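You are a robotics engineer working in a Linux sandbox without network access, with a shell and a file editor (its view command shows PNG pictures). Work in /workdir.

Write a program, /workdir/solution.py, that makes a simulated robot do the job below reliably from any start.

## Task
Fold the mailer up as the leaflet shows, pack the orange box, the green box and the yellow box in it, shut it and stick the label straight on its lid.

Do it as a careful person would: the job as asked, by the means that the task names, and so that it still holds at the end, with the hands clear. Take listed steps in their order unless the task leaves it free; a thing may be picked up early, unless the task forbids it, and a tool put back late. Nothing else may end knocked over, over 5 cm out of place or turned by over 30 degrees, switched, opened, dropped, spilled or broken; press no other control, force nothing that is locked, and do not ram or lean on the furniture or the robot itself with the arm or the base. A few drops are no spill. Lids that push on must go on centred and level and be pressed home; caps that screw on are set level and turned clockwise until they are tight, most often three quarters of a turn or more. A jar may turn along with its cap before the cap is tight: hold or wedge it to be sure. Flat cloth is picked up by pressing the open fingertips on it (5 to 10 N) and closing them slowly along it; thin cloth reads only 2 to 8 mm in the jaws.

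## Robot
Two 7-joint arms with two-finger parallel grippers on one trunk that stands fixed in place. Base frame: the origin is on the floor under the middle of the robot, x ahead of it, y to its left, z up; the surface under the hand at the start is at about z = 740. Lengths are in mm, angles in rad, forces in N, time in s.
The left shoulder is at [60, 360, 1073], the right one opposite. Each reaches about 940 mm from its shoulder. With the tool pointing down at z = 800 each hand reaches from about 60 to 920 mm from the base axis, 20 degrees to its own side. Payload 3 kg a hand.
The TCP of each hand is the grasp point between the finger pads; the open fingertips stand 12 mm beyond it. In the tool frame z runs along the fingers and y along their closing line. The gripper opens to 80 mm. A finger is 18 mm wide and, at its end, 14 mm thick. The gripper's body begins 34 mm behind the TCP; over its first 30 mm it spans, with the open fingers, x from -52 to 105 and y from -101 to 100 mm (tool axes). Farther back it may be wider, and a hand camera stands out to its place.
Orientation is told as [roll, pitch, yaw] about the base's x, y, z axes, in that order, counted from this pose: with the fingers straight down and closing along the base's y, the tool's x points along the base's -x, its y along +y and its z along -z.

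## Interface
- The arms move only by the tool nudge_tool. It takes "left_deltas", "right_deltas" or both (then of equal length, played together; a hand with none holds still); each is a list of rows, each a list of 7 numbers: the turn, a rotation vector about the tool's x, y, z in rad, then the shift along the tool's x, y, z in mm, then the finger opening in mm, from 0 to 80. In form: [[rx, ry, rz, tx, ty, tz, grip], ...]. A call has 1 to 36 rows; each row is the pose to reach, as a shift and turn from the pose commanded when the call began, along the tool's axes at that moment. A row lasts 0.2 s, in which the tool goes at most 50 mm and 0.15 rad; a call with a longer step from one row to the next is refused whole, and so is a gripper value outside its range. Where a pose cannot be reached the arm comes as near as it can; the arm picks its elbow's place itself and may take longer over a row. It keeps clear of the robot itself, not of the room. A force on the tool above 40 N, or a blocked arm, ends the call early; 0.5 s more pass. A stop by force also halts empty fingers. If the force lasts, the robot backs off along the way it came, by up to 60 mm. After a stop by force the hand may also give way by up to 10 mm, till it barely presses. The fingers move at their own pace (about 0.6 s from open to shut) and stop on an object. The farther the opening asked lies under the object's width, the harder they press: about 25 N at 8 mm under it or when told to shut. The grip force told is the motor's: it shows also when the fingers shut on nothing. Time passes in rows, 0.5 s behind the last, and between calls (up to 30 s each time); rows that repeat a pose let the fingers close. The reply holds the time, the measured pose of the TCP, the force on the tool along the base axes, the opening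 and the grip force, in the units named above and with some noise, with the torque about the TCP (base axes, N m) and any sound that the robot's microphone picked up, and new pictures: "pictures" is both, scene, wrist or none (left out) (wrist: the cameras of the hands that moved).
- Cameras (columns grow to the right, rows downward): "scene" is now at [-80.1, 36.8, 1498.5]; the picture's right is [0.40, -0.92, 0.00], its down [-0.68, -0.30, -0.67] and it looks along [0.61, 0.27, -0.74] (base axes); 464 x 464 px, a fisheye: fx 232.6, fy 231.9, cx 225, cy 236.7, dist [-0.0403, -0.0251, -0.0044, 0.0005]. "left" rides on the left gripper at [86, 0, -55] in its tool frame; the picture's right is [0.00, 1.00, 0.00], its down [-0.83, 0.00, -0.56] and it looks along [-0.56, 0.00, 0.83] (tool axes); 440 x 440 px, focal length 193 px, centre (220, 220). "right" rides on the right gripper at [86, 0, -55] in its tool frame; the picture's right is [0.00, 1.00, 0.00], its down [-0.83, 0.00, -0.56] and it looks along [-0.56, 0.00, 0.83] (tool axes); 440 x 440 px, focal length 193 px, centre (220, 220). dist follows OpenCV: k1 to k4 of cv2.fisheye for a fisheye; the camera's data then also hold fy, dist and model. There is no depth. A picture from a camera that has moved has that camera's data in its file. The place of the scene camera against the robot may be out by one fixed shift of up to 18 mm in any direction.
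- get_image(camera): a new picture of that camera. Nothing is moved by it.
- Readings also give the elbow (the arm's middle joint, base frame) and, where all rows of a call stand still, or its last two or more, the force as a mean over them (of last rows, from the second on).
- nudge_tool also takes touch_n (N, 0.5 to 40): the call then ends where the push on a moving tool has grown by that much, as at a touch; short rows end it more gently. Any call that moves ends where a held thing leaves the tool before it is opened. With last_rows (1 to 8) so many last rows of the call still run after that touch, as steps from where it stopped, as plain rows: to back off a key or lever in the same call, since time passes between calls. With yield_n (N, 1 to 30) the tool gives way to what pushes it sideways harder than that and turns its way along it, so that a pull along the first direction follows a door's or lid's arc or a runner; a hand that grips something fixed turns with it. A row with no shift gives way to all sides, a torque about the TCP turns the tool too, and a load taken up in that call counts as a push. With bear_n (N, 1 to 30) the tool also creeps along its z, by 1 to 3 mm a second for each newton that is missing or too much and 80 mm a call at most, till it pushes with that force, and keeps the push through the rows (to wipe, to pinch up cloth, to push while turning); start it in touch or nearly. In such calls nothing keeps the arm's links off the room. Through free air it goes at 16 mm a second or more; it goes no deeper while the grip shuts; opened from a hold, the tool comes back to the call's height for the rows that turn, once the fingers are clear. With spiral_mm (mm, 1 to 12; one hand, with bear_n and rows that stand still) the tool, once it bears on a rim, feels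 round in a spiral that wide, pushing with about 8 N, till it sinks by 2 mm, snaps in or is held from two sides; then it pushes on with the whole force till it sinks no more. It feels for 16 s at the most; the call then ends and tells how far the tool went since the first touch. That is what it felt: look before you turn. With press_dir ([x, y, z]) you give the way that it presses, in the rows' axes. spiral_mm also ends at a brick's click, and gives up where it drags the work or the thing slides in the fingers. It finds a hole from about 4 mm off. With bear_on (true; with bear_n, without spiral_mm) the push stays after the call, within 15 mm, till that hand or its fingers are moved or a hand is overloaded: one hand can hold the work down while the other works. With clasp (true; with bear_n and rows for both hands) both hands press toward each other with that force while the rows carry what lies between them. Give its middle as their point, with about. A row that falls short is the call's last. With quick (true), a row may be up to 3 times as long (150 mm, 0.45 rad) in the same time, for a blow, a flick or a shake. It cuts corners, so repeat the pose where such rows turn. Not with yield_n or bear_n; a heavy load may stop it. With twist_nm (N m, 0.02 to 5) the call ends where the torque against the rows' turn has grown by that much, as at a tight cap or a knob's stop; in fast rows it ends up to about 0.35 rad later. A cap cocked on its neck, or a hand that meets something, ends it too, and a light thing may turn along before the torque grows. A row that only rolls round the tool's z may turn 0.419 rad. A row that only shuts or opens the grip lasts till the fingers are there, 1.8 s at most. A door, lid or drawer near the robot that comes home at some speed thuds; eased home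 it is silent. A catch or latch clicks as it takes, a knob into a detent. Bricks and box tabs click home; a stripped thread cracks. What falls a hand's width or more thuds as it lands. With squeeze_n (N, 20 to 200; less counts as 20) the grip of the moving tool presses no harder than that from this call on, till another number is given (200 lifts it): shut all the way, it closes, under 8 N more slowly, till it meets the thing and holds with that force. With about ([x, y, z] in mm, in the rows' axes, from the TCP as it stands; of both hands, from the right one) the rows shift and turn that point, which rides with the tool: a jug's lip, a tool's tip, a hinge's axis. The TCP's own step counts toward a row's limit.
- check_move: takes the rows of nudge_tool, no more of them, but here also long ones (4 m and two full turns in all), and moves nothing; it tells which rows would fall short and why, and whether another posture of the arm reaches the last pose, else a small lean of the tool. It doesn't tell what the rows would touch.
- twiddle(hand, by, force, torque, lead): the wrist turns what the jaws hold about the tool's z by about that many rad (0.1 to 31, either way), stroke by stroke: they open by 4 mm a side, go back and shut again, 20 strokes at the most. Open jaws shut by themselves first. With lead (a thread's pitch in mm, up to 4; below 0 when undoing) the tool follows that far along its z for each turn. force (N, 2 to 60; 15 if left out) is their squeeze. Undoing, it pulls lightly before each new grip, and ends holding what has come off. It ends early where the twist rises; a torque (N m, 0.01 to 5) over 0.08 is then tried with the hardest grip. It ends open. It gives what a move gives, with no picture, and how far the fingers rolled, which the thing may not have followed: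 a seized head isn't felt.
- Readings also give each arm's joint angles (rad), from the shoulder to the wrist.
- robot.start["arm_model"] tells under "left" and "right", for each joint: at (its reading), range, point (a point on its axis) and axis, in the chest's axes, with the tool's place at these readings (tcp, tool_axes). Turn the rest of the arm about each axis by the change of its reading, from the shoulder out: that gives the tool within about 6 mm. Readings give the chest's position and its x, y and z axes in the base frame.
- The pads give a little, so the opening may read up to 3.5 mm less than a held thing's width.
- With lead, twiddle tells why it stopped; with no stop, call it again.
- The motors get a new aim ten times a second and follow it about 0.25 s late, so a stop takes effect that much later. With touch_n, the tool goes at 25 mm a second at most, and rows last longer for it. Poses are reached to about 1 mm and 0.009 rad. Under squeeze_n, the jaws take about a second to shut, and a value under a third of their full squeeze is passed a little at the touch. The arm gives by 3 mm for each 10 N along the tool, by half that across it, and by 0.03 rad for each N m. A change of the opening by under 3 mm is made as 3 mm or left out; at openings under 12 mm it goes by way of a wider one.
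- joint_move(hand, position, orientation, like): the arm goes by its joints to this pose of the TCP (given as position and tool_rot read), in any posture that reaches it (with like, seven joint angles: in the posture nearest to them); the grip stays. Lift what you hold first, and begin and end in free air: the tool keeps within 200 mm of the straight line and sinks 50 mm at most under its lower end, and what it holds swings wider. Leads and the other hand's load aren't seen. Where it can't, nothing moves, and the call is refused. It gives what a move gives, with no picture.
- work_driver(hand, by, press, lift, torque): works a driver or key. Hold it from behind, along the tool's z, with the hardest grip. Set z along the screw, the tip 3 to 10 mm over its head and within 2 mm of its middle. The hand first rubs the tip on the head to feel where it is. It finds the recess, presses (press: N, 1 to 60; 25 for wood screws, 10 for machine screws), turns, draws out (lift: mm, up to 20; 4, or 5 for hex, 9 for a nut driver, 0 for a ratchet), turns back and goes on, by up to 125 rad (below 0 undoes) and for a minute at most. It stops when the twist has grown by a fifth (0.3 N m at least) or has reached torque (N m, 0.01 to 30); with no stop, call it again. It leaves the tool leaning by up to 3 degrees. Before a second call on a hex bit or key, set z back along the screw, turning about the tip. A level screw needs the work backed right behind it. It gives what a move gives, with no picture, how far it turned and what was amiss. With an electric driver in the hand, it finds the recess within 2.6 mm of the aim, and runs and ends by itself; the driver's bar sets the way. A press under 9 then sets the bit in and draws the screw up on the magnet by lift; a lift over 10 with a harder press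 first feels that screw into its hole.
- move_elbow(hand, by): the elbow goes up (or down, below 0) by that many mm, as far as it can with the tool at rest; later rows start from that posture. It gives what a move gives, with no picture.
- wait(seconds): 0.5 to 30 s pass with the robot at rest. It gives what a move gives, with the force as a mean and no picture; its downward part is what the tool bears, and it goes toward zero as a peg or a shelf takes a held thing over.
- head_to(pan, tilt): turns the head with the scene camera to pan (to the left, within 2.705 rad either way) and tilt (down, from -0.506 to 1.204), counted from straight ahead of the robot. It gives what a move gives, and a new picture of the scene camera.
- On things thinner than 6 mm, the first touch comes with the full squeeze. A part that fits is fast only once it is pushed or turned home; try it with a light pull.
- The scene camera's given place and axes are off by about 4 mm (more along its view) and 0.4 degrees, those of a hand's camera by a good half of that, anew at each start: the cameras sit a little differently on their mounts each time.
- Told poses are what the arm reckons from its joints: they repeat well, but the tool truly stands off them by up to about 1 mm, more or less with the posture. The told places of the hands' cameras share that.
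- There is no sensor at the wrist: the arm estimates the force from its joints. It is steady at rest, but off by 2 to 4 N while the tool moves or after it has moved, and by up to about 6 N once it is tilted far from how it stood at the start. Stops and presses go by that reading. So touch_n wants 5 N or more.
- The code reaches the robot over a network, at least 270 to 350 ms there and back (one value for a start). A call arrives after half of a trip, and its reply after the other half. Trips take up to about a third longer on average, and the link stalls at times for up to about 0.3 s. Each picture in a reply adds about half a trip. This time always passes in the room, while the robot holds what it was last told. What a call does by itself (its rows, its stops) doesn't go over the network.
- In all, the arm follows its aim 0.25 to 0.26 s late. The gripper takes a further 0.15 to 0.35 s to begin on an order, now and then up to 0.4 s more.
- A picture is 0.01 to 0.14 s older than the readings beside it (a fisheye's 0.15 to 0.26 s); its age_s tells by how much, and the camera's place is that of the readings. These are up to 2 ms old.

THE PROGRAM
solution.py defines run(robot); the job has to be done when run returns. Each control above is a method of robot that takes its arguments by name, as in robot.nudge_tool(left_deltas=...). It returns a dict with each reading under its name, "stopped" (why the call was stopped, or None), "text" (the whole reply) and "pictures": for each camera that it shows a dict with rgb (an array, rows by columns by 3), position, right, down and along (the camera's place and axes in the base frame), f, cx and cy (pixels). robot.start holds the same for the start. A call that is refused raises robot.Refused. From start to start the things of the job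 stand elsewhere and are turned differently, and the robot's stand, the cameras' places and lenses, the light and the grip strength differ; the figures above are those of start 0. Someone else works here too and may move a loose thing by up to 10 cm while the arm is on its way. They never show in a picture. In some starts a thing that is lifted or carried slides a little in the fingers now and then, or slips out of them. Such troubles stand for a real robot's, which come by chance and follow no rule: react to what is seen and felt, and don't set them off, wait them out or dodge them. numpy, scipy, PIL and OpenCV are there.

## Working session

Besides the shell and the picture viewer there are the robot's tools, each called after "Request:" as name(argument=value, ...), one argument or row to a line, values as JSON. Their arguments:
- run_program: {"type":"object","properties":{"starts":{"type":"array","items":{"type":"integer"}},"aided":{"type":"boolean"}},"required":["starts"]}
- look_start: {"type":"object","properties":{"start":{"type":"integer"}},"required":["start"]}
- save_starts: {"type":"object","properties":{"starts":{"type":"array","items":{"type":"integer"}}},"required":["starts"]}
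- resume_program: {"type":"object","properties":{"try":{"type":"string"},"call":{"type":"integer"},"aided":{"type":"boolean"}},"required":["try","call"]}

Start 0 reads:
clock: 0.0
left_position: [595.1, 192.2, 1051.2]
left_tool_rot: [0.0, 0.002, 0.0]
left_ft_force: [0.0, 0.0, 0.0]
left_wrist_torque: [0.0, 0.0, 0.0]
left_width: 80.2
left_grip_force: 0.1
left_joint angles: [0.208, 0.058, 0.098, 2.049, -0.007, 1.035, 0.309]
left_elbow: [156.9, 330.8, 1384.0]
right_position: [524.8, -276.2, 1055.9]
right_tool_rot: [0.0, -0.002, 0.0]
right_ft_force: [0.0, 0.0, 0.0]
right_wrist_torque: [0.0, 0.0, 0.0]
right_width: 80.2
right_grip_force: 0.0
right_joint angles: [0.094, -0.208, 0.082, 2.344, 0.021, 1.004, 0.164]
right_elbow: [75.1, -351.9, 1399.0]
chest position: [0.1, -0.0, 1072.8]
chest axes: [[1.0, 0.0, 0.0], [0.0, 1.0, 0.0], [0.0, 0.0, 1.0]]
head pan, tilt: [0.414, 0.838]
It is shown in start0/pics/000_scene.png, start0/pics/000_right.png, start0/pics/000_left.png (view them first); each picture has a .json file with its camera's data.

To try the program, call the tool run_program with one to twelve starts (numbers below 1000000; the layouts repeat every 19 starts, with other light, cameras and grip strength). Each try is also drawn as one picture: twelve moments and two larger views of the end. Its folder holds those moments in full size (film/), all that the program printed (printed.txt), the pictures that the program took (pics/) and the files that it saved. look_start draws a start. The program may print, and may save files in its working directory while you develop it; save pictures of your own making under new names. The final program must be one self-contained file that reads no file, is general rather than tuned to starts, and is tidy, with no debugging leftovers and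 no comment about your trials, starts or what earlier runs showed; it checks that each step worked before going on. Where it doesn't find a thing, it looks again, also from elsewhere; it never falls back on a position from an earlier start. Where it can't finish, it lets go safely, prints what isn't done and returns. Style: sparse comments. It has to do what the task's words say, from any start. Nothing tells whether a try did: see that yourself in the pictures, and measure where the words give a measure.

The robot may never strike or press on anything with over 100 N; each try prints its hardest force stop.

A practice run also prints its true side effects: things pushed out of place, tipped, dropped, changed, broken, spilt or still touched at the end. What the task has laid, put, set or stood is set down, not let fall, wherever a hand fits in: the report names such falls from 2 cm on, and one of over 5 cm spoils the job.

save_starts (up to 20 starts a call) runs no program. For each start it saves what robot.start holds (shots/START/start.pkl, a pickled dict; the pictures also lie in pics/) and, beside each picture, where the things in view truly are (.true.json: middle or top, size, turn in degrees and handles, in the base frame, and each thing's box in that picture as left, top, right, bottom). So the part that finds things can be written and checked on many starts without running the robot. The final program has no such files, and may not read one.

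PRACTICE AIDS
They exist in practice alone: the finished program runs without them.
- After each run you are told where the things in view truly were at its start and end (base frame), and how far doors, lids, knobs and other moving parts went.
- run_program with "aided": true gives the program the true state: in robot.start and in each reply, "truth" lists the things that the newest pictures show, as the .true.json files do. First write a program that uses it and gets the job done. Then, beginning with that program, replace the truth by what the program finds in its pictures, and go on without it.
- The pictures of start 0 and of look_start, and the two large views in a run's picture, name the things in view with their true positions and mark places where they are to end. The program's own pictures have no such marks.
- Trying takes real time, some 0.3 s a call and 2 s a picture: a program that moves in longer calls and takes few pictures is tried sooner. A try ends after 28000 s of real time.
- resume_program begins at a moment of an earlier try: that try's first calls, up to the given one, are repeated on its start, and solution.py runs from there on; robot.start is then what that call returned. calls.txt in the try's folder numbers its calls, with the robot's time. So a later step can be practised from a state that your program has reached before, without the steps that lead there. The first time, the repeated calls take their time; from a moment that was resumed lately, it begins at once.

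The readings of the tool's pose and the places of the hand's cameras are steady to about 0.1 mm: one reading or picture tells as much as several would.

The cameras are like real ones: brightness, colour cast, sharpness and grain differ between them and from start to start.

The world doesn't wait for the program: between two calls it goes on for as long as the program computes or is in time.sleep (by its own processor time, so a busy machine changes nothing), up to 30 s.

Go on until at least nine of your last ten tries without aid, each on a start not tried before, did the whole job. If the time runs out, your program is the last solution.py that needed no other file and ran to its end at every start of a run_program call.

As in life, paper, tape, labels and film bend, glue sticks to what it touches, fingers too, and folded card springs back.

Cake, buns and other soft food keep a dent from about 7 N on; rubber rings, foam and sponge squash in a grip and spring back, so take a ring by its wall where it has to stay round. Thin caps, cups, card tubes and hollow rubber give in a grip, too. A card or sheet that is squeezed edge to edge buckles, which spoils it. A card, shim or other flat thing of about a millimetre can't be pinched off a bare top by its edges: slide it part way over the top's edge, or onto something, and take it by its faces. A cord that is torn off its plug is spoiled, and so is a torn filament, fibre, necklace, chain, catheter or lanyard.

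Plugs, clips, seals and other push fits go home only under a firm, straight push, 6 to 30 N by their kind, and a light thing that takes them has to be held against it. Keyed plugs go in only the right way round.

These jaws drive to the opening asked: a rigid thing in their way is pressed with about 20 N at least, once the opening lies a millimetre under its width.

```bash
cd /workdir; ls -laR . | head -50; cat start0/pics/*.json; nproc; free -g; python3 -c "import cv2, numpy, scipy; print(cv2.__version__, numpy.__version__, scipy.__version__)"
```

```text
.:
total 16
drwxr-xr-x  4 agent agent 4096 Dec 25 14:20 .
drwxr-xr-x 22 root  root  4096 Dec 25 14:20 ..
drwxr-xr-x  2 agent agent 4096 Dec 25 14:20 pics
drwxr-xr-x  3 agent agent 4096 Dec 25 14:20 start0

./pics:
total 8
drwxr-xr-x 2 agent agent 4096 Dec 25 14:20 .
drwxr-xr-x 4 agent agent 4096 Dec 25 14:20 ..

./start0:
total 12
drwxr-xr-x 3 agent agent 4096 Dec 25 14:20 .
drwxr-xr-x 4 agent agent 4096 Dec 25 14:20 ..
drwxr-xr-x 2 agent agent 4096 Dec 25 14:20 pics

./start0/pics:
total 776
drwxr-xr-x 2 agent agent   4096 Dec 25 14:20 .
drwxr-xr-x 3 agent agent   4096 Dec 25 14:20 ..
-rw-r--r-- 1 agent agent    193 Jan  1  1970 000_left.json
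-rw-r--r-- 1 agent agent 243379 Jan  1  1970 000_left.png
-rw-r--r-- 1 agent agent    193 Jan  1  1970 000_right.json
-rw-r--r-- 1 agent agent 237383 Jan  1  1970 000_right.png
-rw-r--r-- 1 agent agent    273 Jan  1  1970 000_scene.json
-rw-r--r-- 1 agent agent 287274 Jan  1  1970 000_scene.png
{"position": [510.1, 192.1, 1105.0], "right": [0.0005, 1.0, 0.0007], "down": [0.8277, -0.0007, 0.5612], "along": [0.5612, 0.0004, -0.8277], "f": 193.2, "cx": 220.0, "cy": 220.0, "age_s": 0.053}{"position": [439.5, -276.5, 1110.0], "right": [0.0014, 1.0, 0.0007], "down": [0.8265, -0.0016, 0.563], "along": [0.563, -0.0003, -0.8265], "f": 193.2, "cx": 220.0, "cy": 220.0, "age_s": 0.037}{"position": [-80.1, 36.8, 1498.5], "right": [0.4014, -0.9159, 0.0], "down": [-0.6807, -0.2983, -0.6691], "along": [0.6128, 0.2686, -0.7432], "f": 232.6, "cx": 225.0, "cy": 236.7, "fy": 231.9, "dist": [-0.0403, -0.0251, -0.0044, 0.0005], "model": "fisheye", "age_s": 0.219}2
               total        used        free      shared  buff/cache   available
Mem:               3           0           3           0           0           3
Swap:              0           0           0
4.12.0 2.3.5 1.16.1
```

View /workdir/start0/pics/000_scene.png

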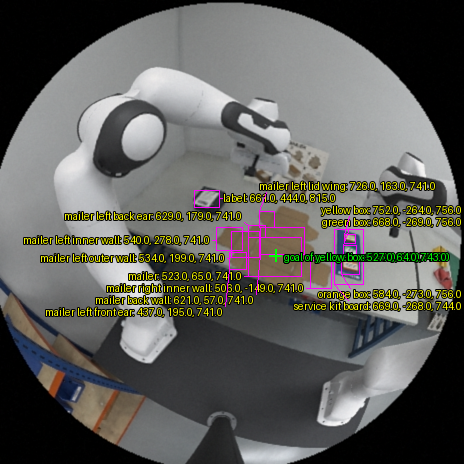

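View /workdir/start0/pics/000_left.png

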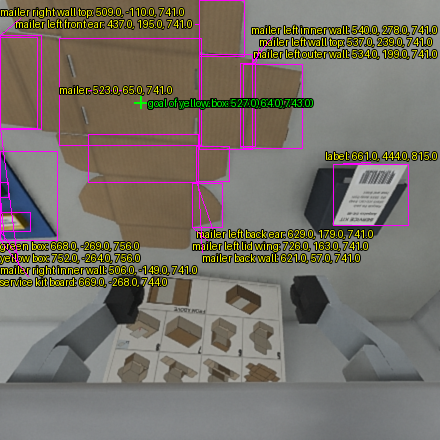

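View /workdir/start0/pics/000_right.png

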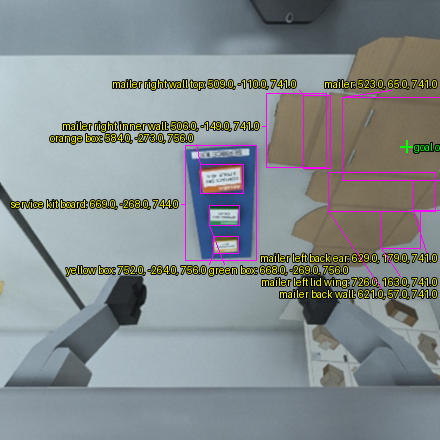

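Request:
save_starts(
  starts=[0,1,2,3,4,5,6,7,8,9,10,11,12,13,14,15,16,17,18],
)

```text
shots/0: start.pkl, pics/000_scene.true.json, pics/000_right.true.json, pics/000_left.true.json
shots/1: start.pkl, pics/000_scene.true.json, pics/000_right.true.json, pics/000_left.true.json
shots/2: start.pkl, pics/000_scene.true.json, pics/000_right.true.json, pics/000_left.true.json
shots/3: start.pkl, pics/000_scene.true.json, pics/000_right.true.json, pics/000_left.true.json
shots/4: start.pkl, pics/000_scene.true.json, pics/000_right.true.json, pics/000_left.true.json
shots/5: start.pkl, pics/000_scene.true.json, pics/000_right.true.json, pics/000_left.true.json
shots/6: start.pkl, pics/000_scene.true.json, pics/000_right.true.json, pics/000_left.true.json
shots/7: start.pkl, pics/000_scene.true.json, pics/000_right.true.json, pics/000_left.true.json
shots/8: start.pkl, pics/000_scene.true.json, pics/000_right.true.json, pics/000_left.true.json
shots/9: start.pkl, pics/000_scene.true.json, pics/000_right.true.json, pics/000_left.true.json
shots/10: start.pkl, pics/000_scene.true.json, pics/000_right.true.json, pics/000_left.true.json
shots/11: start.pkl, pics/000_scene.true.json, pics/000_right.true.json, pics/000_left.true.json
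shots/12: start.pkl, pics/000_scene.true.json, pics/000_right.true.json, pics/000_left.true.json
shots/13: start.pkl, pics/000_scene.true.json, pics/000_right.true.json, pics/000_left.true.json
shots/14: start.pkl, pics/000_scene.true.json, pics/000_right.true.json, pics/000_left.true.json
shots/15: start.pkl, pics/000_scene.true.json, pics/000_right.true.json, pics/000_left.true.json
shots/16: start.pkl, pics/000_scene.true.json, pics/000_right.true.json, pics/000_left.true.json
shots/17: start.pkl, pics/000_scene.true.json, pics/000_right.true.json, pics/000_left.true.json
shots/18: start.pkl, pics/000_scene.true.json, pics/000_right.true.json, pics/000_left.true.json
```

```bash
cd /workdir; ls -R shots/0; cat shots/0/pics/000_scene.true.json; echo; python3 -c "
import pickle
s=pickle.load(open('shots/0/start.pkl','rb'))
for k,v in s.items():
    if k=='pictures':
        for c,p in v.items(): print(c,{a:(b if a!='rgb' else b.shape) for a,b in p.items()})
    else: print(k,':',v)
"
```

```text
shots/0:
pics
start.pkl

shots/0/pics:
000_left.json
000_left.png
000_left.true.json
000_right.json
000_right.png
000_right.true.json
000_scene.json
000_scene.png
000_scene.true.json
{"time_s": 0.0, "things": [{"name": "mailer", "centre": [523.0, 65.0, 741.0], "size": [196.0, 123.0, 3.0], "yaw": -95.0, "tilt": 0, "foot_top_z": [740.0, 743.0], "box": [248, 237, 301, 276]}, {"name": "orange box", "centre": [584.0, -273.0, 756.0], "size": [78.0, 46.0, 16.0], "yaw": -84.0, "tilt": 0, "foot_top_z": [748.0, 764.0], "box": [341, 259, 359, 274]}, {"name": "mailer inside", "top": [527.0, 64.0, 743.0], "size": [152.0, 96.0], "yaw": -95.0}, {"name": "green box", "centre": [668.0, -269.0, 756.0], "size": [64.0, 42.0, 16.0], "yaw": -91.0, "tilt": 0, "foot_top_z": [748.0, 764.0], "box": [343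, 245, 356, 258]}, {"name": "yellow box", "centre": [752.0, -264.0, 756.0], "size": [56.0, 36.0, 16.0], "yaw": -85.0, "tilt": 0, "foot_top_z": [748.0, 764.0], "box": [344, 234, 355, 243]}, {"name": "label", "centre": [661.0, 444.0, 815.0], "size": [76.0, 114.0, 0.0], "yaw": -91.0, "tilt": 0, "foot_top_z": [814.0, 816.0], "box": [194, 190, 219, 207]}, {"name": "mailer left back ear", "centre": [629.0, 179.0, 741.0], "handles": [[627.0, 201.0, 741.0]], "moves": "turns", "axis": [1.0, -0.08, 0.0], "pivot": [629.0, 151.0, 741.0], "now": 0.0, "shut_open": [90.0, 0.0], "box": [248, 225, 265, 237]}, {"name": "mailer left outer wall", "centre": [534.0, 199.0, 741.0], "moves": "turns", "axis": [1.0, -0.08, 0.0], "pivot": [531.0, 163.0, 741.0], "now": 0.0, "shut_open": [90.0, 0.0], "box": [231, 231, 259, 257]}, {"name": "mailer left wall top", "centre": [537.0, 239.0, 741.0], "moves": "turns", "axis": [1.0, -0.08, 0.0], "pivot": [537.0, 235.0, 741.0], "now": 0.0, "shut_open": [90.0, 0.0]}, {"name": "mailer left inner wall", "centre": [540.0, 278.0, 741.0], "handles": [[543.0, 306.0, 741.0]], "moves": "turns", "axis": [1.0, -0.08, 0.0], "pivot": [538.0, 242.0, 741.0], "now": 0.0, "shut_open": [90.0, 0.0], "box": [216, 227, 242, 250]}, {"name": "mailer left lid wing", "centre": [726.0, 163.0, 741.0], "handles": [[740.0, 190.0, 741.0]], "moves": "turns", "axis": [1.0, -0.08, 0.0], "pivot": [722.0, 136.0, 741.0], "now": 0.0, "shut_open": [90.0, 0.0], "box": [259, 211, 274, 227]}, {"name": "mailer right inner wall", "centre": [506.0, -149.0, 741.0], "handles": [[503.0, -177.0, 741.0]], "moves": "turns", "axis": [-1.0, 0.08, 0.0], "pivot": [509.0, -113.0, 741.0], "now": 0.0, "shut_open": [90.0, 0.0], "box": [310, 260, 331, 288]}, {"name": "mailer back wall", "centre": [621.0, 57.0, 741.0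], "moves": "turns", "axis": [-0.08, -1.0, 0.0], "pivot": [584.0, 60.0, 741.0], "now": -0.0, "shut_open": [90.0, 0.0], "box": [260, 227, 304, 254]}, {"name": "service kit board", "centre": [669.0, -268.0, 744.0], "size": [130.0, 280.0, 8.0], "yaw": -87.0, "tilt": 0, "foot_top_z": [740.0, 748.0], "box": [334, 229, 363, 284]}, {"name": "mailer left front ear", "centre": [437.0, 195.0, 741.0], "handles": [[442.0, 216.0, 741.0]], "moves": "turns", "axis": [1.0, -0.08, 0.0], "pivot": [432.0, 167.0, 741.0], "now": -0.0, "shut_open": [90.0, 0.0], "box": [229, 252, 246, 269]}, {"name": "mailer right wall top", "centre": [509.0, -110.0, 741.0], "moves": "turns", "axis": [-1.0, 0.08, 0.0], "pivot": [509.0, -106.0, 741.0], "now": 0.0, "shut_open": [90.0, 0.0]}]}
stopped : None
text : clock: 0.0
left_position: [595.1, 192.2, 1051.2]
left_tool_rot: [0.0, 0.002, 0.0]
left_ft_force: [0.0, 0.0, 0.0]
left_wrist_torque: [0.0, 0.0, 0.0]
left_width: 80.2
left_grip_force: 0.1
left_joint angles: [0.208, 0.058, 0.098, 2.049, -0.007, 1.035, 0.309]
left_elbow: [156.9, 330.8, 1384.0]
right_position: [524.8, -276.2, 1055.9]
right_tool_rot: [0.0, -0.002, 0.0]
right_ft_force: [0.0, 0.0, 0.0]
right_wrist_torque: [0.0, 0.0, 0.0]
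right_width: 80.2
right_grip_force: 0.0
right_joint angles: [0.094, -0.208, 0.082, 2.344, 0.021, 1.004, 0.164]
right_elbow: [75.1, -351.9, 1399.0]
chest position: [0.1, -0.0, 1072.8]
chest axes: [[1.0, 0.0, 0.0], [0.0, 1.0, 0.0], [0.0, 0.0, 1.0]]
head pan, tilt: [0.414, 0.838]
clock : 0.0
left_position : [595.1, 192.2, 1051.2]
left_tool_rot : [0.0, 0.002, 0.0]
left_ft_force : [0.0, 0.0, 0.0]
left_wrist_torque : [0.0, 0.0, 0.0]
left_width : 80.2
left_grip_force : 0.1
left_joint angles : [0.208, 0.058, 0.098, 2.049, -0.007, 1.035, 0.309]
left_elbow : [156.9, 330.8, 1384.0]
right_position : [524.8, -276.2, 1055.9]
right_tool_rot : [0.0, -0.002, 0.0]
right_ft_force : [0.0, 0.0, 0.0]
right_wrist_torque : [0.0, 0.0, 0.0]
right_width : 80.2
right_grip_force : 0.0
right_joint angles : [0.094, -0.208, 0.082, 2.344, 0.021, 1.004, 0.164]
right_elbow : [75.1, -351.9, 1399.0]
chest position : [0.1, -0.0, 1072.8]
chest axes : [[1.0, 0.0, 0.0], [0.0, 1.0, 0.0], [0.0, 0.0, 1.0]]
head pan, tilt : [0.414, 0.838]
scene {'position': array([ -80.1,   36.8, 1498.5]), 'right': array([ 0.4014, -0.9159,  0.    ]), 'down': array([-0.6807, -0.2983, -0.6691]), 'along': array([ 0.6128,  0.2686, -0.7432]), 'f': 232.6, 'cx': 225.0, 'cy': 236.7, 'fy': 231.9, 'dist': array([-0.0403, -0.0251, -0.0044,  0.0005]), 'model': 'fisheye', 'age_s': 0.219, 'rgb': (464, 464, 3)}
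right {'position': array([ 439.5, -276.5, 1110. ]), 'right': array([1.4e-03, 1.0e+00, 7.0e-04]), 'down': array([ 0.8265, -0.0016,  0.563 ]), 'along': array([ 5.630e-01, -3.000e-04, -8.265e-01]), 'f': 193.2, 'cx': 220.0, 'cy': 220.0, 'age_s': 0.037, 'rgb': (440, 440, 3)}
left {'position': array([ 510.1,  192.1, 1105. ]), 'right': array([5.e-04, 1.e+00, 7.e-04]), 'down': array([ 8.277e-01, -7.000e-04,  5.612e-01]), 'along': array([ 5.612e-01,  4.000e-04, -8.277e-01]), 'f': 193.2, 'cx': 220.0, 'cy': 220.0, 'age_s': 0.053, 'rgb': (440, 440, 3)}
arm_model : {'left': {'at': [0.20787, 0.05829, 0.09739, 2.04937, -0.00611, 1.0355, 0.3084], 'range': [[-2.86234, 2.86234], [-1.72788, 1.72788], [-2.86234, 2.86234], [0.10472, 3.03687], [-2.86234, 2.86234], [-0.57596, 3.12414], [-3.64774, 2.07694]], 'point': [[60.0, 360.0, 0.0], [60.0, 360.0, 0.0], [78.0, 356.2, 315.5], [156.6, 331.4, 310.7], [511.4, 219.0, 185.3], [511.4, 219.0, 185.3], [595.1, 192.3, 78.2]], 'axis': [[0.0, 0.0, -1.0], [0.2063, 0.9785, 0.0], [-0.057, 0.012, -0.9983], [0.3003, 0.9538, -0.0057], [-0.8189, 0.2608, 0.5112], [0.3033, 0.9529, -0.0003], [0.0012, 0.0, 1.0]], 'slides': [False, False, False, False, False, False, False], 'tcp': [595.0, 192.3, -21.8], 'tool_axes': [[-1.0, -0.0002, 0.0012], [-0.0002, 1.0, 0.0], [-0.0012, 0.0, -1.0]]}, 'right': {'at': [0.09372, -0.20735, 0.08168, 2.34415, 0.02007, 1.00304, 0.16354], 'range': [[-2.86234, 2.86234], [-1.72788, 1.72788], [-2.86234, 2.86234], [0.10472, 3.03687], [-2.86234, 2.86234], [-0.57596, 3.12414], [-3.64774, 2.07694]], 'point': [[60.0, -360.0, 0.0], [60.0, -360.0, 0.0], [-4.8, -366.1, 309.2], [74.7, -351.9, 326.2], [437.9, -290.5, 189.6], [437.9, -290.5, 189.6], [524.8, -276.2, 82.8]], 'axis': [[0.0, 0.0, 1.0], [-0.0936, 0.9956, 0.0], [-0.2049, -0.0193, 0.9786], [-0.1727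, 0.9848, -0.0168], [0.8326, 0.1368, -0.5367], [-0.1621, 0.9868, 0.0002], [0.0012, 0.0004, -1.0]], 'slides': [False, False, False, False, False, False, False], 'tcp': [524.9, -276.2, -17.2], 'tool_axes': [[-1.0, 0.0007, -0.0012], [0.0007, 1.0, 0.0004], [0.0012, 0.0004, -1.0]]}}
```

```bash
cd /workdir; cat > summ.py <<'E'
import json,glob,pickle
for s in range(19):
    T={}
    for c in ['scene','left','right']:
        for t in json.load(open(f'shots/{s}/pics/000_{c}.true.json'))['things']:
            T[t['name']]=t
    st=pickle.load(open(f'shots/{s}/start.pkl','rb'))
    print('==',s,st['left_position'],st['right_position'],st['head pan, tilt'],st['chest position'], st['left_tool_rot'])
    for n,t in T.items():
        if 'moves' in t: continue
        print('   ',n,t.get('centre',t.get('top')),t.get('size'),t.get('yaw'),t.get('tilt'))
E
python3 summ.py
```

```text
== 0 [595.1, 192.2, 1051.2] [524.8, -276.2, 1055.9] [0.414, 0.838] [0.1, -0.0, 1072.8] [0.0, 0.002, 0.0]
    mailer [523.0, 65.0, 741.0] [196.0, 123.0, 3.0] -95.0 0
    orange box [584.0, -273.0, 756.0] [78.0, 46.0, 16.0] -84.0 0
    mailer inside [527.0, 64.0, 743.0] [152.0, 96.0] -95.0 None
    green box [668.0, -269.0, 756.0] [64.0, 42.0, 16.0] -91.0 0
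    yellow box [752.0, -264.0, 756.0] [56.0, 36.0, 16.0] -85.0 0
    label [661.0, 444.0, 815.0] [76.0, 114.0, 0.0] -91.0 0
    service kit board [669.0, -268.0, 744.0] [130.0, 280.0, 8.0] -87.0 0
== 1 [557.5, 181.5, 1001.0] [482.0, -275.0, 997.9] [0.361, 0.593] [0.1, 0.0, 1072.8] [0.0, 0.0, 0.002]
    mailer [483.0, 99.0, 741.0] [196.0, 123.0, 3.0] -61.0 0
    orange box [537.0, -299.0, 756.0] [78.0, 46.0, 16.0] -84.0 0
    mailer inside [486.0, 101.0, 743.0] [152.0, 96.0] -61.0 None
    green box [621.0, -295.0, 756.0] [64.0, 42.0, 16.0] -91.0 0
    yellow box [705.0, -290.0, 756.0] [56.0, 36.0, 16.0] -85.0 0
    label [591.0, 443.0, 815.0] [76.0, 114.0, 0.0] -96.0 0
    service kit board [622.0, -295.0, 744.0] [130.0, 280.0, 8.0] -87.0 0
== 2 [407.5, 48.7, 1075.4] [460.8, -308.1, 1033.2] [-0.44, 0.656] [-0.0, 0.1, 1073.0] [0.0, 0.0, 0.0]
    mailer [455.0, -37.0, 741.0] [196.0, 123.0, 3.0] -91.0 0
    orange box [673.0, -384.0, 756.0] [78.0, 46.0, 16.0] 88.0 0
    mailer inside [459.0, -37.0, 743.0] [152.0, 96.0] -91.0 None
    green box [590.0, -376.0, 756.0] [64.0, 42.0, 16.0] 81.0 0
    yellow box [506.0, -368.0, 756.0] [56.0, 36.0, 16.0] 87.0 0
    label [618.0, 248.0, 815.0] [76.0, 114.0, 0.0] -61.0 0
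    service kit board [589.0, -376.0, 744.0] [130.0, 280.0, 8.0] 85.0 0
== 3 [542.4, 139.4, 1075.1] [525.5, -315.5, 990.2] [-0.093, 0.899] [0.1, -0.0, 1072.9] [0.0, 0.0, 0.002]
    mailer [415.0, 44.0, 741.0] [196.0, 123.0, 3.0] -103.0 0
    orange box [535.0, -328.0, 756.0] [78.0, 46.0, 16.0] 80.0 0
    mailer inside [419.0, 43.0, 743.0] [152.0, 96.0] -103.0 None
    green box [453.0, -309.0, 756.0] [64.0, 42.0, 16.0] 73.0 0
    yellow box [371.0, -290.0, 756.0] [56.0, 36.0, 16.0] 79.0 0
    label [548.0, 419.0, 815.0] [76.0, 114.0, 0.0] -97.0 0
    service kit board [452.0, -309.0, 744.0] [130.0, 280.0, 8.0] 77.0 0
== 4 [504.0, 209.1, 1040.8] [606.1, -251.4, 1001.4] [0.433, 0.661] [-0.1, -0.1, 1073.0] [0.0, 0.0, -0.002]
    mailer [518.0, 72.0, 741.0] [196.0, 123.0, 3.0] -101.0 0
    orange box [513.0, -297.0, 756.0] [78.0, 46.0, 16.0] -102.0 0
    mailer inside [522.0, 71.0, 743.0] [152.0, 96.0] -101.0 None
    green box [594.0, -318.0, 756.0] [64.0, 42.0, 16.0] -109.0 0
    yellow box [676.0, -340.0, 756.0] [56.0, 36.0, 16.0] -103.0 0
    label [610.0, 390.0, 815.0] [76.0, 114.0, 0.0] -115.0 0
    service kit board [595.0, -319.0, 744.0] [130.0, 280.0, 8.0] -105.0 0
== 5 [592.2, 150.6, 1036.6] [468.9, -208.6, 1013.5] [0.094, 0.946] [-0.2, -0.1, 1073.0] [-0.002, 0.0, 0.002]
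    mailer [454.0, 56.0, 741.0] [196.0, 123.0, 3.0] -129.0 0
    orange box [655.0, -367.0, 756.0] [78.0, 46.0, 16.0] 61.0 0
    mailer inside [458.0, 53.0, 743.0] [152.0, 96.0] -129.0 None
    green box [584.0, -322.0, 756.0] [64.0, 42.0, 16.0] 54.0 0
    yellow box [512.0, -278.0, 756.0] [56.0, 36.0, 16.0] 60.0 0
    label [552.0, 417.0, 815.0] [76.0, 114.0, 0.0] -109.0 0
    service kit board [583.0, -322.0, 744.0] [130.0, 280.0, 8.0] 58.0 0
== 6 [546.7, 226.4, 1070.5] [572.6, -243.9, 1014.3] [0.504, 0.681] [0.0, -0.0, 1073.1] [0.0, 0.0, 0.0]
    mailer [523.0, 58.0, 741.0] [196.0, 123.0, 3.0] -118.0 0
    orange box [451.0, -262.0, 756.0] [78.0, 46.0, 16.0] -98.0 0
    mailer inside [527.0, 57.0, 743.0] [152.0, 96.0] -118.0 None
    green box [533.0, -278.0, 756.0] [64.0, 42.0, 16.0] -105.0 0
    yellow box [616.0, -293.0, 756.0] [56.0, 36.0, 16.0] -99.0 0
    label [588.0, 479.0, 815.0] [76.0, 114.0, 0.0] -79.0 0
    service kit board [534.0, -278.0, 744.0] [130.0, 280.0, 8.0] -101.0 0
== 7 [631.9, 136.7, 1077.9] [431.2, -289.0, 1027.7] [0.028, 0.768] [0.2, -0.0, 1073.0] [0.0, 0.002, 0.002]
    mailer [571.0, -93.0, 741.0] [196.0, 123.0, 3.0] -115.0 0
    orange box [587.0, -420.0, 756.0] [78.0, 46.0, 16.0] -79.0 0
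    mailer inside [574.0, -95.0, 743.0] [152.0, 96.0] -115.0 None
    green box [670.0, -408.0, 756.0] [64.0, 42.0, 16.0] -86.0 0
    yellow box [753.0, -395.0, 756.0] [56.0, 36.0, 16.0] -80.0 0
    label [662.0, 282.0, 815.0] [76.0, 114.0, 0.0] -86.0 0
    label feeder [688.0, 284.0, 777.0] [120.0, 118.0, 75.0] -86.0 0
== 8 [409.6, 34.9, 1060.1] [445.8, -332.0, 1011.5] [-0.005, 0.805] [-0.0, 0.0, 1073.0] [0.0, 0.002, 0.004]
    mailer [518.0, -83.0, 741.0] [196.0, 123.0, 3.0] -77.0 0
    orange box [575.0, -469.0, 756.0] [78.0, 46.0, 16.0] -56.0 0
    mailer inside [521.0, -82.0, 743.0] [152.0, 96.0] -77.0 None
    green box [647.0, -426.0, 756.0] [64.0, 42.0, 16.0] -63.0 0
    yellow box [720.0, -383.0, 756.0] [56.0, 36.0, 16.0] -57.0 0
    label [647.0, 320.0, 815.0] [76.0, 114.0, 0.0] -73.0 0
    service kit board [648.0, -426.0, 744.0] [130.0, 280.0, 8.0] -59.0 0
== 9 [482.9, 47.7, 1022.2] [567.2, -393.9, 988.5] [-0.058, 0.696] [-0.1, -0.1, 1073.0] [0.0, 0.0, 0.0]
    mailer [379.0, -63.0, 741.0] [196.0, 123.0, 3.0] -89.0 0
    orange box [602.0, -343.0, 756.0] [78.0, 46.0, 16.0] 115.0 0
    mailer inside [383.0, -63.0, 743.0] [152.0, 96.0] -89.0 None
    green box [524.0, -374.0, 756.0] [64.0, 42.0, 16.0] 108.0 0
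    yellow box [446.0, -405.0, 756.0] [56.0, 36.0, 16.0] 114.0 0
    label [501.0, 381.0, 815.0] [76.0, 114.0, 0.0] -83.0 0
    service kit board [523.0, -375.0, 744.0] [130.0, 280.0, 8.0] 112.0 0
== 10 [521.3, 245.7, 1077.8] [639.7, -242.4, 980.3] [0.302, 0.995] [-0.1, -0.1, 1073.0] [0.0, 0.0, 0.0]
    mailer [550.0, 70.0, 741.0] [196.0, 123.0, 3.0] -55.0 0
    orange box [550.0, -244.0, 756.0] [78.0, 46.0, 16.0] -86.0 0
    mailer inside [553.0, 73.0, 743.0] [152.0, 96.0] -55.0 None
    green box [634.0, -243.0, 756.0] [64.0, 42.0, 16.0] -93.0 0
    yellow box [718.0, -242.0, 756.0] [56.0, 36.0, 16.0] -87.0 0
    label [663.0, 475.0, 815.0] [76.0, 114.0, 0.0] -93.0 0
    service kit board [635.0, -243.0, 744.0] [130.0, 280.0, 8.0] -89.0 0
== 11 [616.4, 106.1, 1050.6] [511.3, -364.6, 1029.2] [-0.065, 0.698] [0.1, 0.1, 1072.9] [0.0, 0.002, 0.003]
    mailer [569.0, -43.0, 741.0] [196.0, 123.0, 3.0] -61.0 0
    orange box [620.0, -495.0, 756.0] [78.0, 46.0, 16.0] 28.0 0
    mailer inside [572.0, -41.0, 743.0] [152.0, 96.0] -61.0 None
    green box [584.0, -419.0, 756.0] [64.0, 42.0, 16.0] 21.0 0
    yellow box [548.0, -343.0, 756.0] [56.0, 36.0, 16.0] 27.0 0
    label [652.0, 325.0, 815.0] [76.0, 114.0, 0.0] -71.0 0
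    service kit board [583.0, -418.0, 744.0] [130.0, 280.0, 8.0] 25.0 0
== 12 [481.5, -59.3, 996.1] [363.4, -403.0, 1022.8] [-0.183, 0.836] [0.2, 0.1, 1073.0] [0.0, 0.0, 0.002]
    mailer [383.0, -130.0, 741.0] [196.0, 123.0, 3.0] -106.0 0
    orange box [579.0, -443.0, 756.0] [78.0, 46.0, 16.0] 115.0 0
    mailer inside [387.0, -131.0, 743.0] [152.0, 96.0] -106.0 None
    green box [501.0, -474.0, 756.0] [64.0, 42.0, 16.0] 108.0 0
    yellow box [423.0, -505.0, 756.0] [56.0, 36.0, 16.0] 114.0 0
    label [508.0, 277.0, 815.0] [76.0, 114.0, 0.0] -85.0 0
== 13 [593.5, 241.7, 1033.7] [587.0, -269.8, 1009.1] [0.279, 0.693] [0.1, -0.0, 1073.0] [0.0, 0.0, 0.002]
    mailer [548.0, 58.0, 741.0] [196.0, 123.0, 3.0] -111.0 0
    orange box [532.0, -319.0, 756.0] [78.0, 46.0, 16.0] -99.0 0
    mailer inside [551.0, 57.0, 743.0] [152.0, 96.0] -111.0 None
    green box [614.0, -337.0, 756.0] [64.0, 42.0, 16.0] -106.0 0
    yellow box [696.0, -354.0, 756.0] [56.0, 36.0, 16.0] -100.0 0
    label [664.0, 386.0, 815.0] [76.0, 114.0, 0.0] -103.0 0
    service kit board [615.0, -337.0, 744.0] [130.0, 280.0, 8.0] -102.0 0
    label feeder [689.0, 380.0, 777.0] [120.0, 118.0, 75.0] -103.0 0
== 14 [407.8, 48.6, 1063.6] [450.3, -353.1, 1084.2] [-0.103, 0.752] [-0.1, -0.1, 1073.0] [0.0, 0.0, 0.0]
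    mailer [507.0, -35.0, 741.0] [196.0, 123.0, 3.0] -110.0 0
    orange box [547.0, -487.0, 756.0] [78.0, 46.0, 16.0] -61.0 0
    mailer inside [511.0, -37.0, 743.0] [152.0, 96.0] -110.0 None
    green box [622.0, -450.0, 756.0] [64.0, 42.0, 16.0] -68.0 0
    yellow box [698.0, -414.0, 756.0] [56.0, 36.0, 16.0] -62.0 0
    label [601.0, 271.0, 815.0] [76.0, 114.0, 0.0] -74.0 0
    service kit board [623.0, -450.0, 744.0] [130.0, 280.0, 8.0] -64.0 0
== 15 [564.9, 127.9, 995.2] [518.3, -412.4, 1035.2] [0.063, 0.902] [0.1, 0.0, 1073.1] [0.0, 0.0, 0.0]
    mailer [575.0, -66.0, 741.0] [196.0, 123.0, 3.0] -57.0 0
    orange box [749.0, -385.0, 756.0] [78.0, 46.0, 16.0] 89.0 0
    mailer inside [578.0, -64.0, 743.0] [152.0, 96.0] -57.0 None
    green box [665.0, -380.0, 756.0] [64.0, 42.0, 16.0] 82.0 0
    yellow box [581.0, -374.0, 756.0] [56.0, 36.0, 16.0] 88.0 0
    label [658.0, 339.0, 815.0] [76.0, 114.0, 0.0] -90.0 0
    label feeder [684.0, 339.0, 777.0] [120.0, 118.0, 75.0] -90.0 0
    service kit board [664.0, -380.0, 744.0] [130.0, 280.0, 8.0] 86.0 0
== 16 [523.4, 188.3, 979.7] [598.5, -256.7, 989.4] [0.482, 0.915] [-0.1, 0.1, 1073.1] [0.0, 0.002, 0.002]
    mailer [466.0, 105.0, 741.0] [196.0, 123.0, 3.0] -108.0 0
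    orange box [459.0, -298.0, 756.0] [78.0, 46.0, 16.0] -60.0 0
    mailer inside [470.0, 104.0, 743.0] [152.0, 96.0] -108.0 None
    green box [533.0, -259.0, 756.0] [64.0, 42.0, 16.0] -67.0 0
    yellow box [608.0, -221.0, 756.0] [56.0, 36.0, 16.0] -61.0 0
    label [607.0, 449.0, 815.0] [76.0, 114.0, 0.0] -100.0 0
    service kit board [534.0, -259.0, 744.0] [130.0, 280.0, 8.0] -63.0 0
== 17 [627.2, 267.3, 994.4] [480.4, -289.8, 1023.7] [0.185, 1.0] [-0.1, -0.1, 1073.1] [0.0, 0.0, 0.0]
    mailer [444.0, 102.0, 741.0] [196.0, 123.0, 3.0] -114.0 0
    orange box [624.0, -317.0, 756.0] [78.0, 46.0, 16.0] 86.0 0
    mailer inside [448.0, 100.0, 743.0] [152.0, 96.0] -114.0 None
    green box [540.0, -308.0, 756.0] [64.0, 42.0, 16.0] 79.0 0
    yellow box [457.0, -298.0, 756.0] [56.0, 36.0, 16.0] 85.0 0
    label [558.0, 428.0, 815.0] [76.0, 114.0, 0.0] -85.0 0
    label feeder [584.0, 431.0, 777.0] [120.0, 118.0, 75.0] -85.0 0
    service kit board [539.0, -308.0, 744.0] [130.0, 280.0, 8.0] 83.0 0
== 18 [556.8, 38.7, 1085.3] [480.6, -334.7, 993.5] [-0.286, 0.929] [0.1, -0.1, 1072.8] [0.0, 0.0, 0.0]
    mailer [458.0, -22.0, 741.0] [196.0, 123.0, 3.0] -111.0 0
    orange box [476.0, -478.0, 756.0] [78.0, 46.0, 16.0] -51.0 0
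    mailer inside [462.0, -24.0, 743.0] [152.0, 96.0] -111.0 None
    green box [544.0, -429.0, 756.0] [64.0, 42.0, 16.0] -58.0 0
    yellow box [612.0, -379.0, 756.0] [56.0, 36.0, 16.0] -52.0 0
    label [531.0, 312.0, 815.0] [76.0, 114.0, 0.0] -85.0 0
    service kit board [545.0, -428.0, 744.0] [130.0, 280.0, 8.0] -54.0 0
```

```bash
cd /workdir; mkdir -p v; python3 -c "
from PIL import Image
import pickle,numpy as np
for k,rng in enumerate([range(0,4),range(4,8),range(8,12),range(12,16),range(16,19)]):
    rows=[]
    for s in rng:
        st=pickle.load(open(f'shots/{s}/start.pkl','rb'))
        rows.append(np.hstack([np.array(Image.fromarray(st['pictures'][c]['rgb']).resize((440,440))) for c in ['scene','left','right']]))
    Image.fromarray(np.vstack(rows)).save(f'v/m{k}.png')
"
```

```text
(no output)
```

View /workdir/v/m0.png

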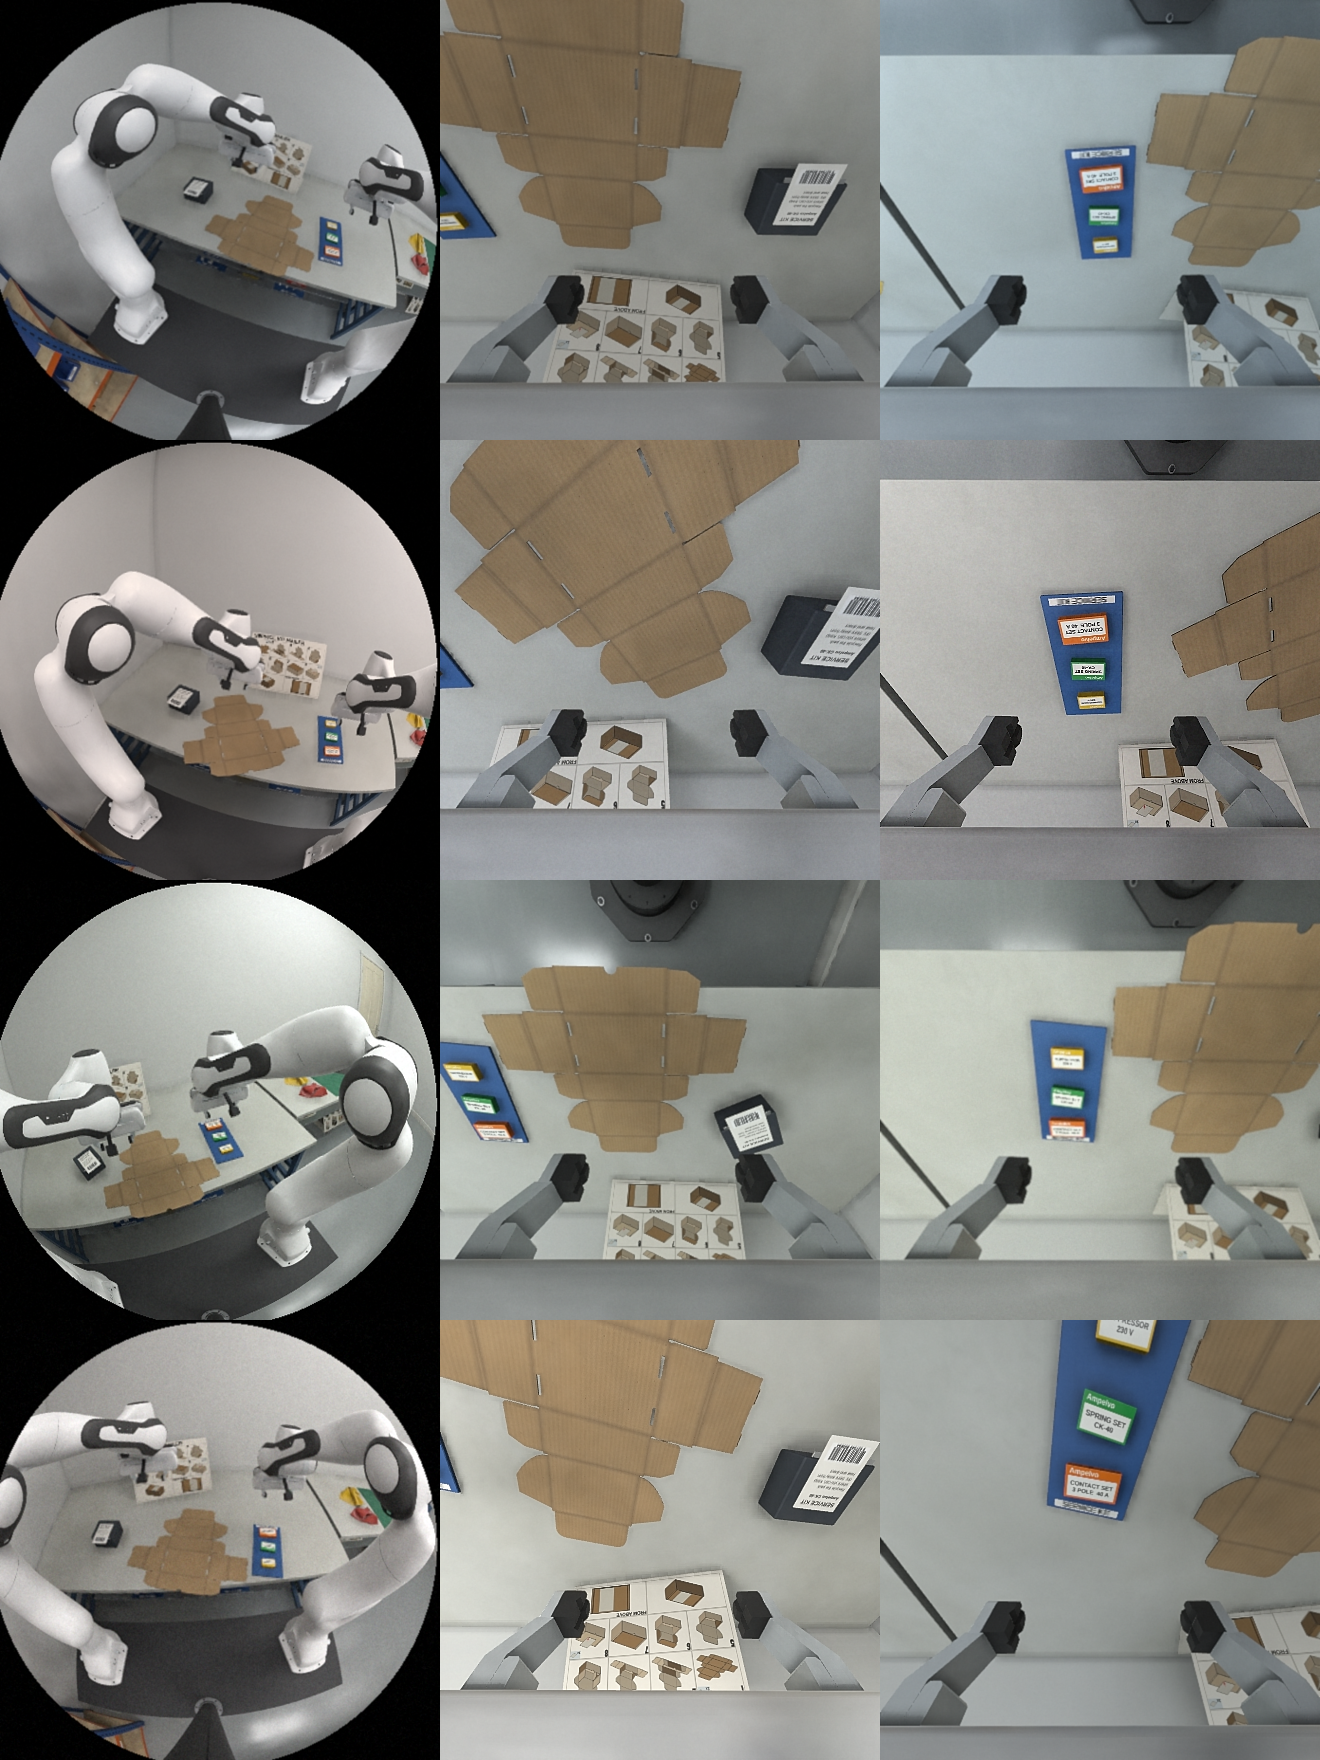

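View /workdir/v/m2.png

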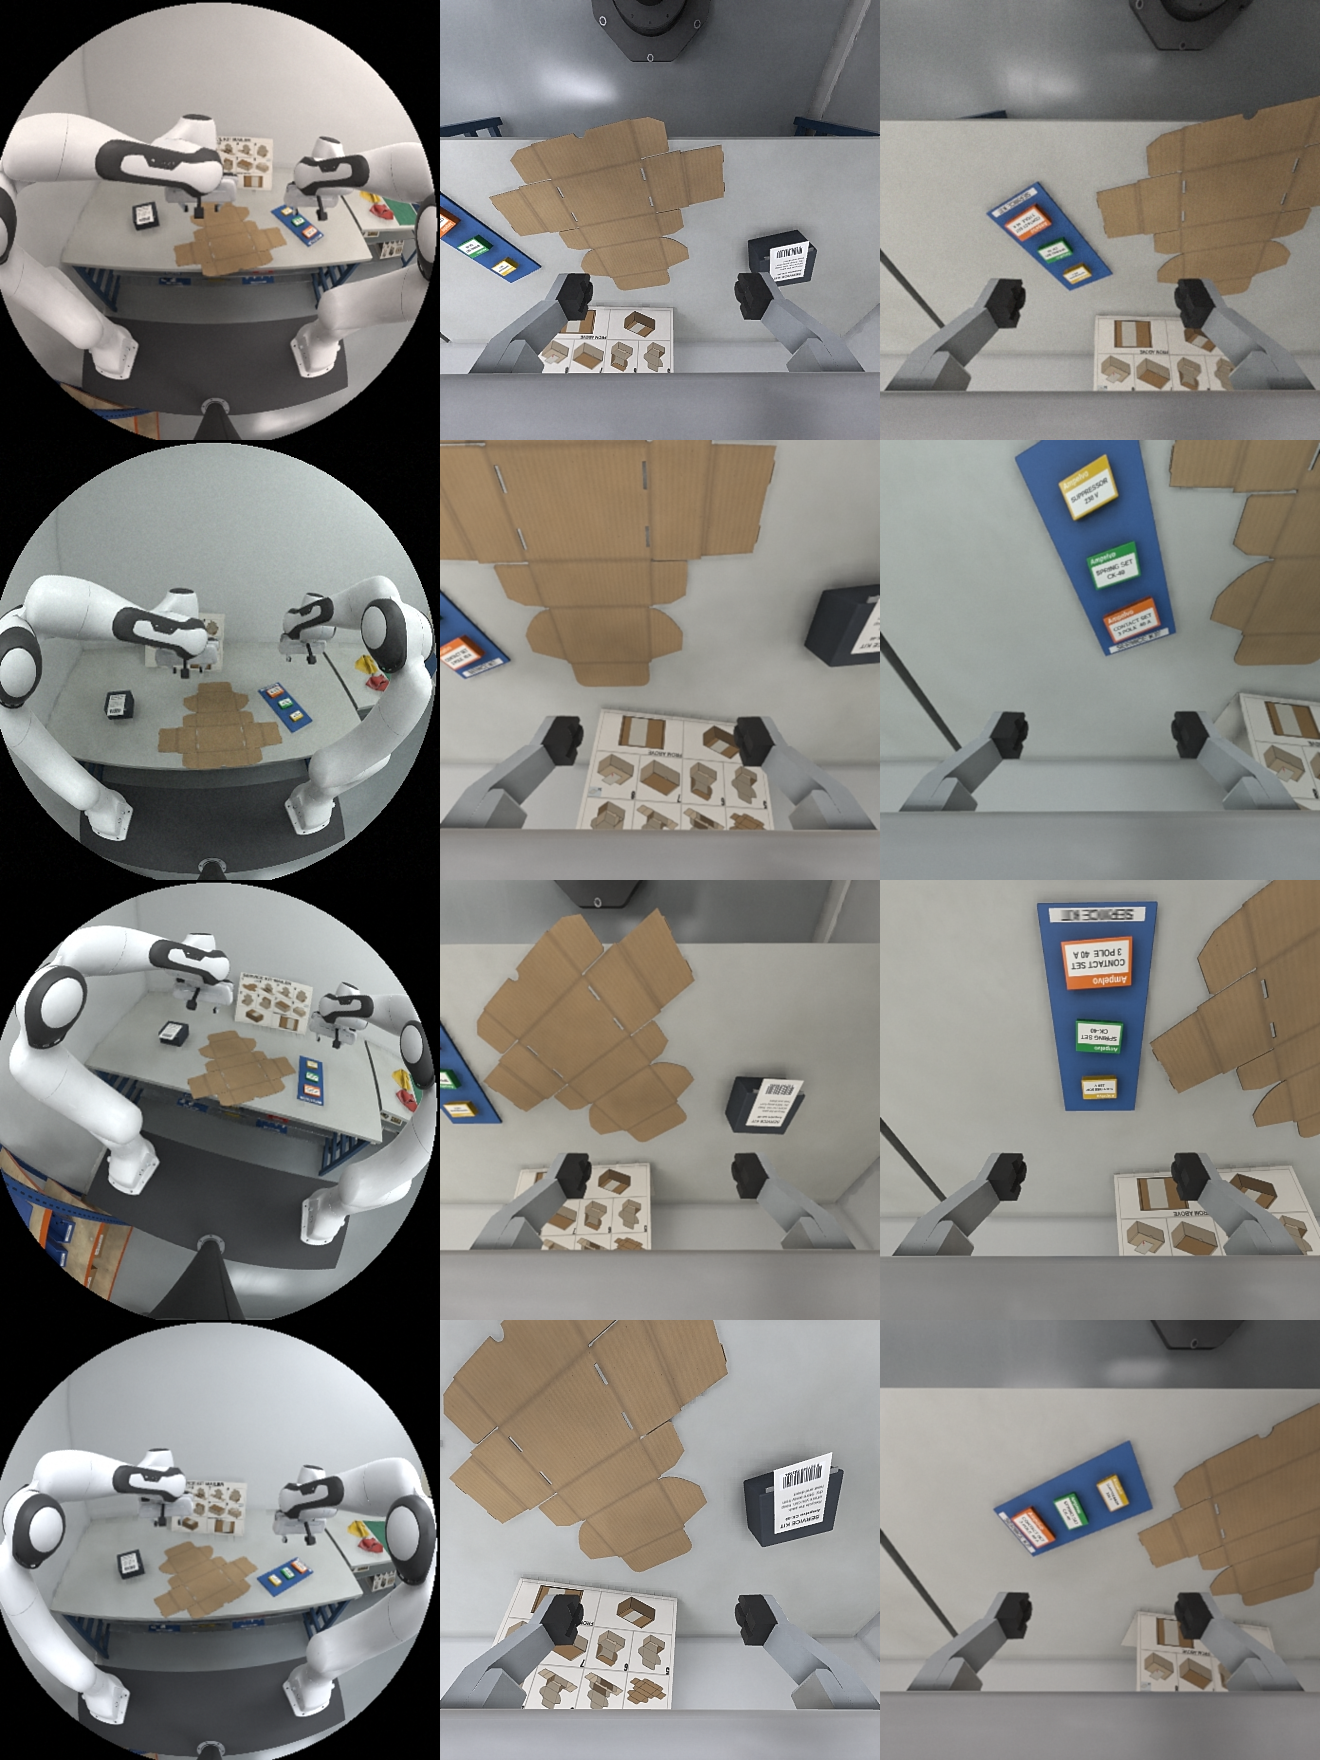

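```bash
cd /workdir; cat > summ2.py <<'E'
import json,glob,pickle,numpy as np
from collections import defaultdict
D=defaultdict(list)
for s in range(19):
    T={}
    for c in ['scene','left','right']:
        for t in json.load(open(f'shots/{s}/pics/000_{c}.true.json'))['things']:
            T[t['name']]=t
    m=T['mailer']; 
    a=np.radians(m['yaw']+90); c=np.array(m['centre'],float); c[2]=740
    R=np.array([[np.cos(a),-np.sin(a),0],[np.sin(a),np.cos(a),0],[0,0,1]])
    for n,t in T.items():
        if 'moves' in t:
            D[n].append(np.r_[R.T@(np.array(t['centre'])-c),R.T@(np.array(t['pivot'])-c),R.T@np.array(t['axis']),R.T@(np.array(t['handles'][0])-c) if 'handles' in t else [0,0,0],t['shut_open'],t['now']])
        elif 'mailer' not in n and 'box' not in n and n not in('label','service kit board','label feeder'): print(s,t)
np.set_printoptions(precision=1,suppress=True,linewidth=200)
for n in sorted(D): print(f'{n:28s}',len(D[n]),np.mean(D[n],0))
E
python3 summ2.py
```

```text
mailer back wall             10 [98.2  0.4  1.  61.5  0.4  1.   0.  -1.   0.   0.   0.   0.  90.   0.   0. ]
mailer front wall            4 [-97.9   0.5   1.  -61.1   0.5   1.    0.    1.    0.    0.    0.    0.   90.    0.    0. ]
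mailer left back ear         14 [ 96.4 123.    1.   98.8  95.1   1.    1.    0.    0.   92.6 144.8   1.   90.    0.    0. ]
mailer left front ear        13 [-96.4 122.8   1.  -98.5  94.9   1.    1.   -0.    0.  -92.4 144.4   1.   90.    0.    0. ]
mailer left inner wall       15 [  0.1 214.3   1.    0.  178.2   1.    1.    0.    0.    0.2 242.6   1.   90.    0.    0. ]
mailer left lid wing         10 [194.3 115.2   1.  192.7  87.8   1.    1.    0.    0.  206.2 143.6   1.   90.    0.    0. ]
mailer left outer wall       19 [  0.1 135.1   1.   -0.1  98.5   1.    1.    0.    0.    0.    0.    0.   90.    0.    0. ]
mailer left wall top         19 [  0.1 174.9   1.    0.  171.4   1.    1.    0.    0.    0.    0.    0.   90.    0.    0. ]
mailer lid                   7 [194.6   0.7   1.  134.5   0.4   1.    0.   -1.    0.    0.    0.    0.   90.    0.    0. ]
mailer right back ear        9 [  96.6 -122.6    1.    98.7  -95.     1.    -1.    -0.     0.    92.7 -144.5    1.    90.     0.     0. ]
mailer right front ear       6 [ -96.6 -122.9    1.   -98.8  -94.8    1.    -1.    -0.     0.   -93.  -144.2    1.    90.     0.     0. ]
mailer right inner wall      15 [  -0.  -214.     1.     0.1 -178.1    1.    -1.    -0.     0.    -0.  -242.4    1.    90.     0.     0. ]
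mailer right lid wing        8 [ 194.8 -114.     1.   193.2  -86.8    1.    -1.    -0.     0.   206.8 -142.6    1.    90.     0.     0. ]
mailer right outer wall      7 [  -0.1 -134.9    1.     0.2  -98.5    1.    -1.    -0.     0.     0.     0.     0.    90.     0.     0. ]
mailer right wall top        12 [  -0.1 -175.     1.     0.  -171.2    1.    -1.    -0.     0.     0.     0.     0.    90.     0.     0. ]
mailer tuck flap             1 [287.    2.1   1.  253.9   2.2   1.    0.   -1.    0.  312.1   1.9   1.   90.    0.    0. ]
```

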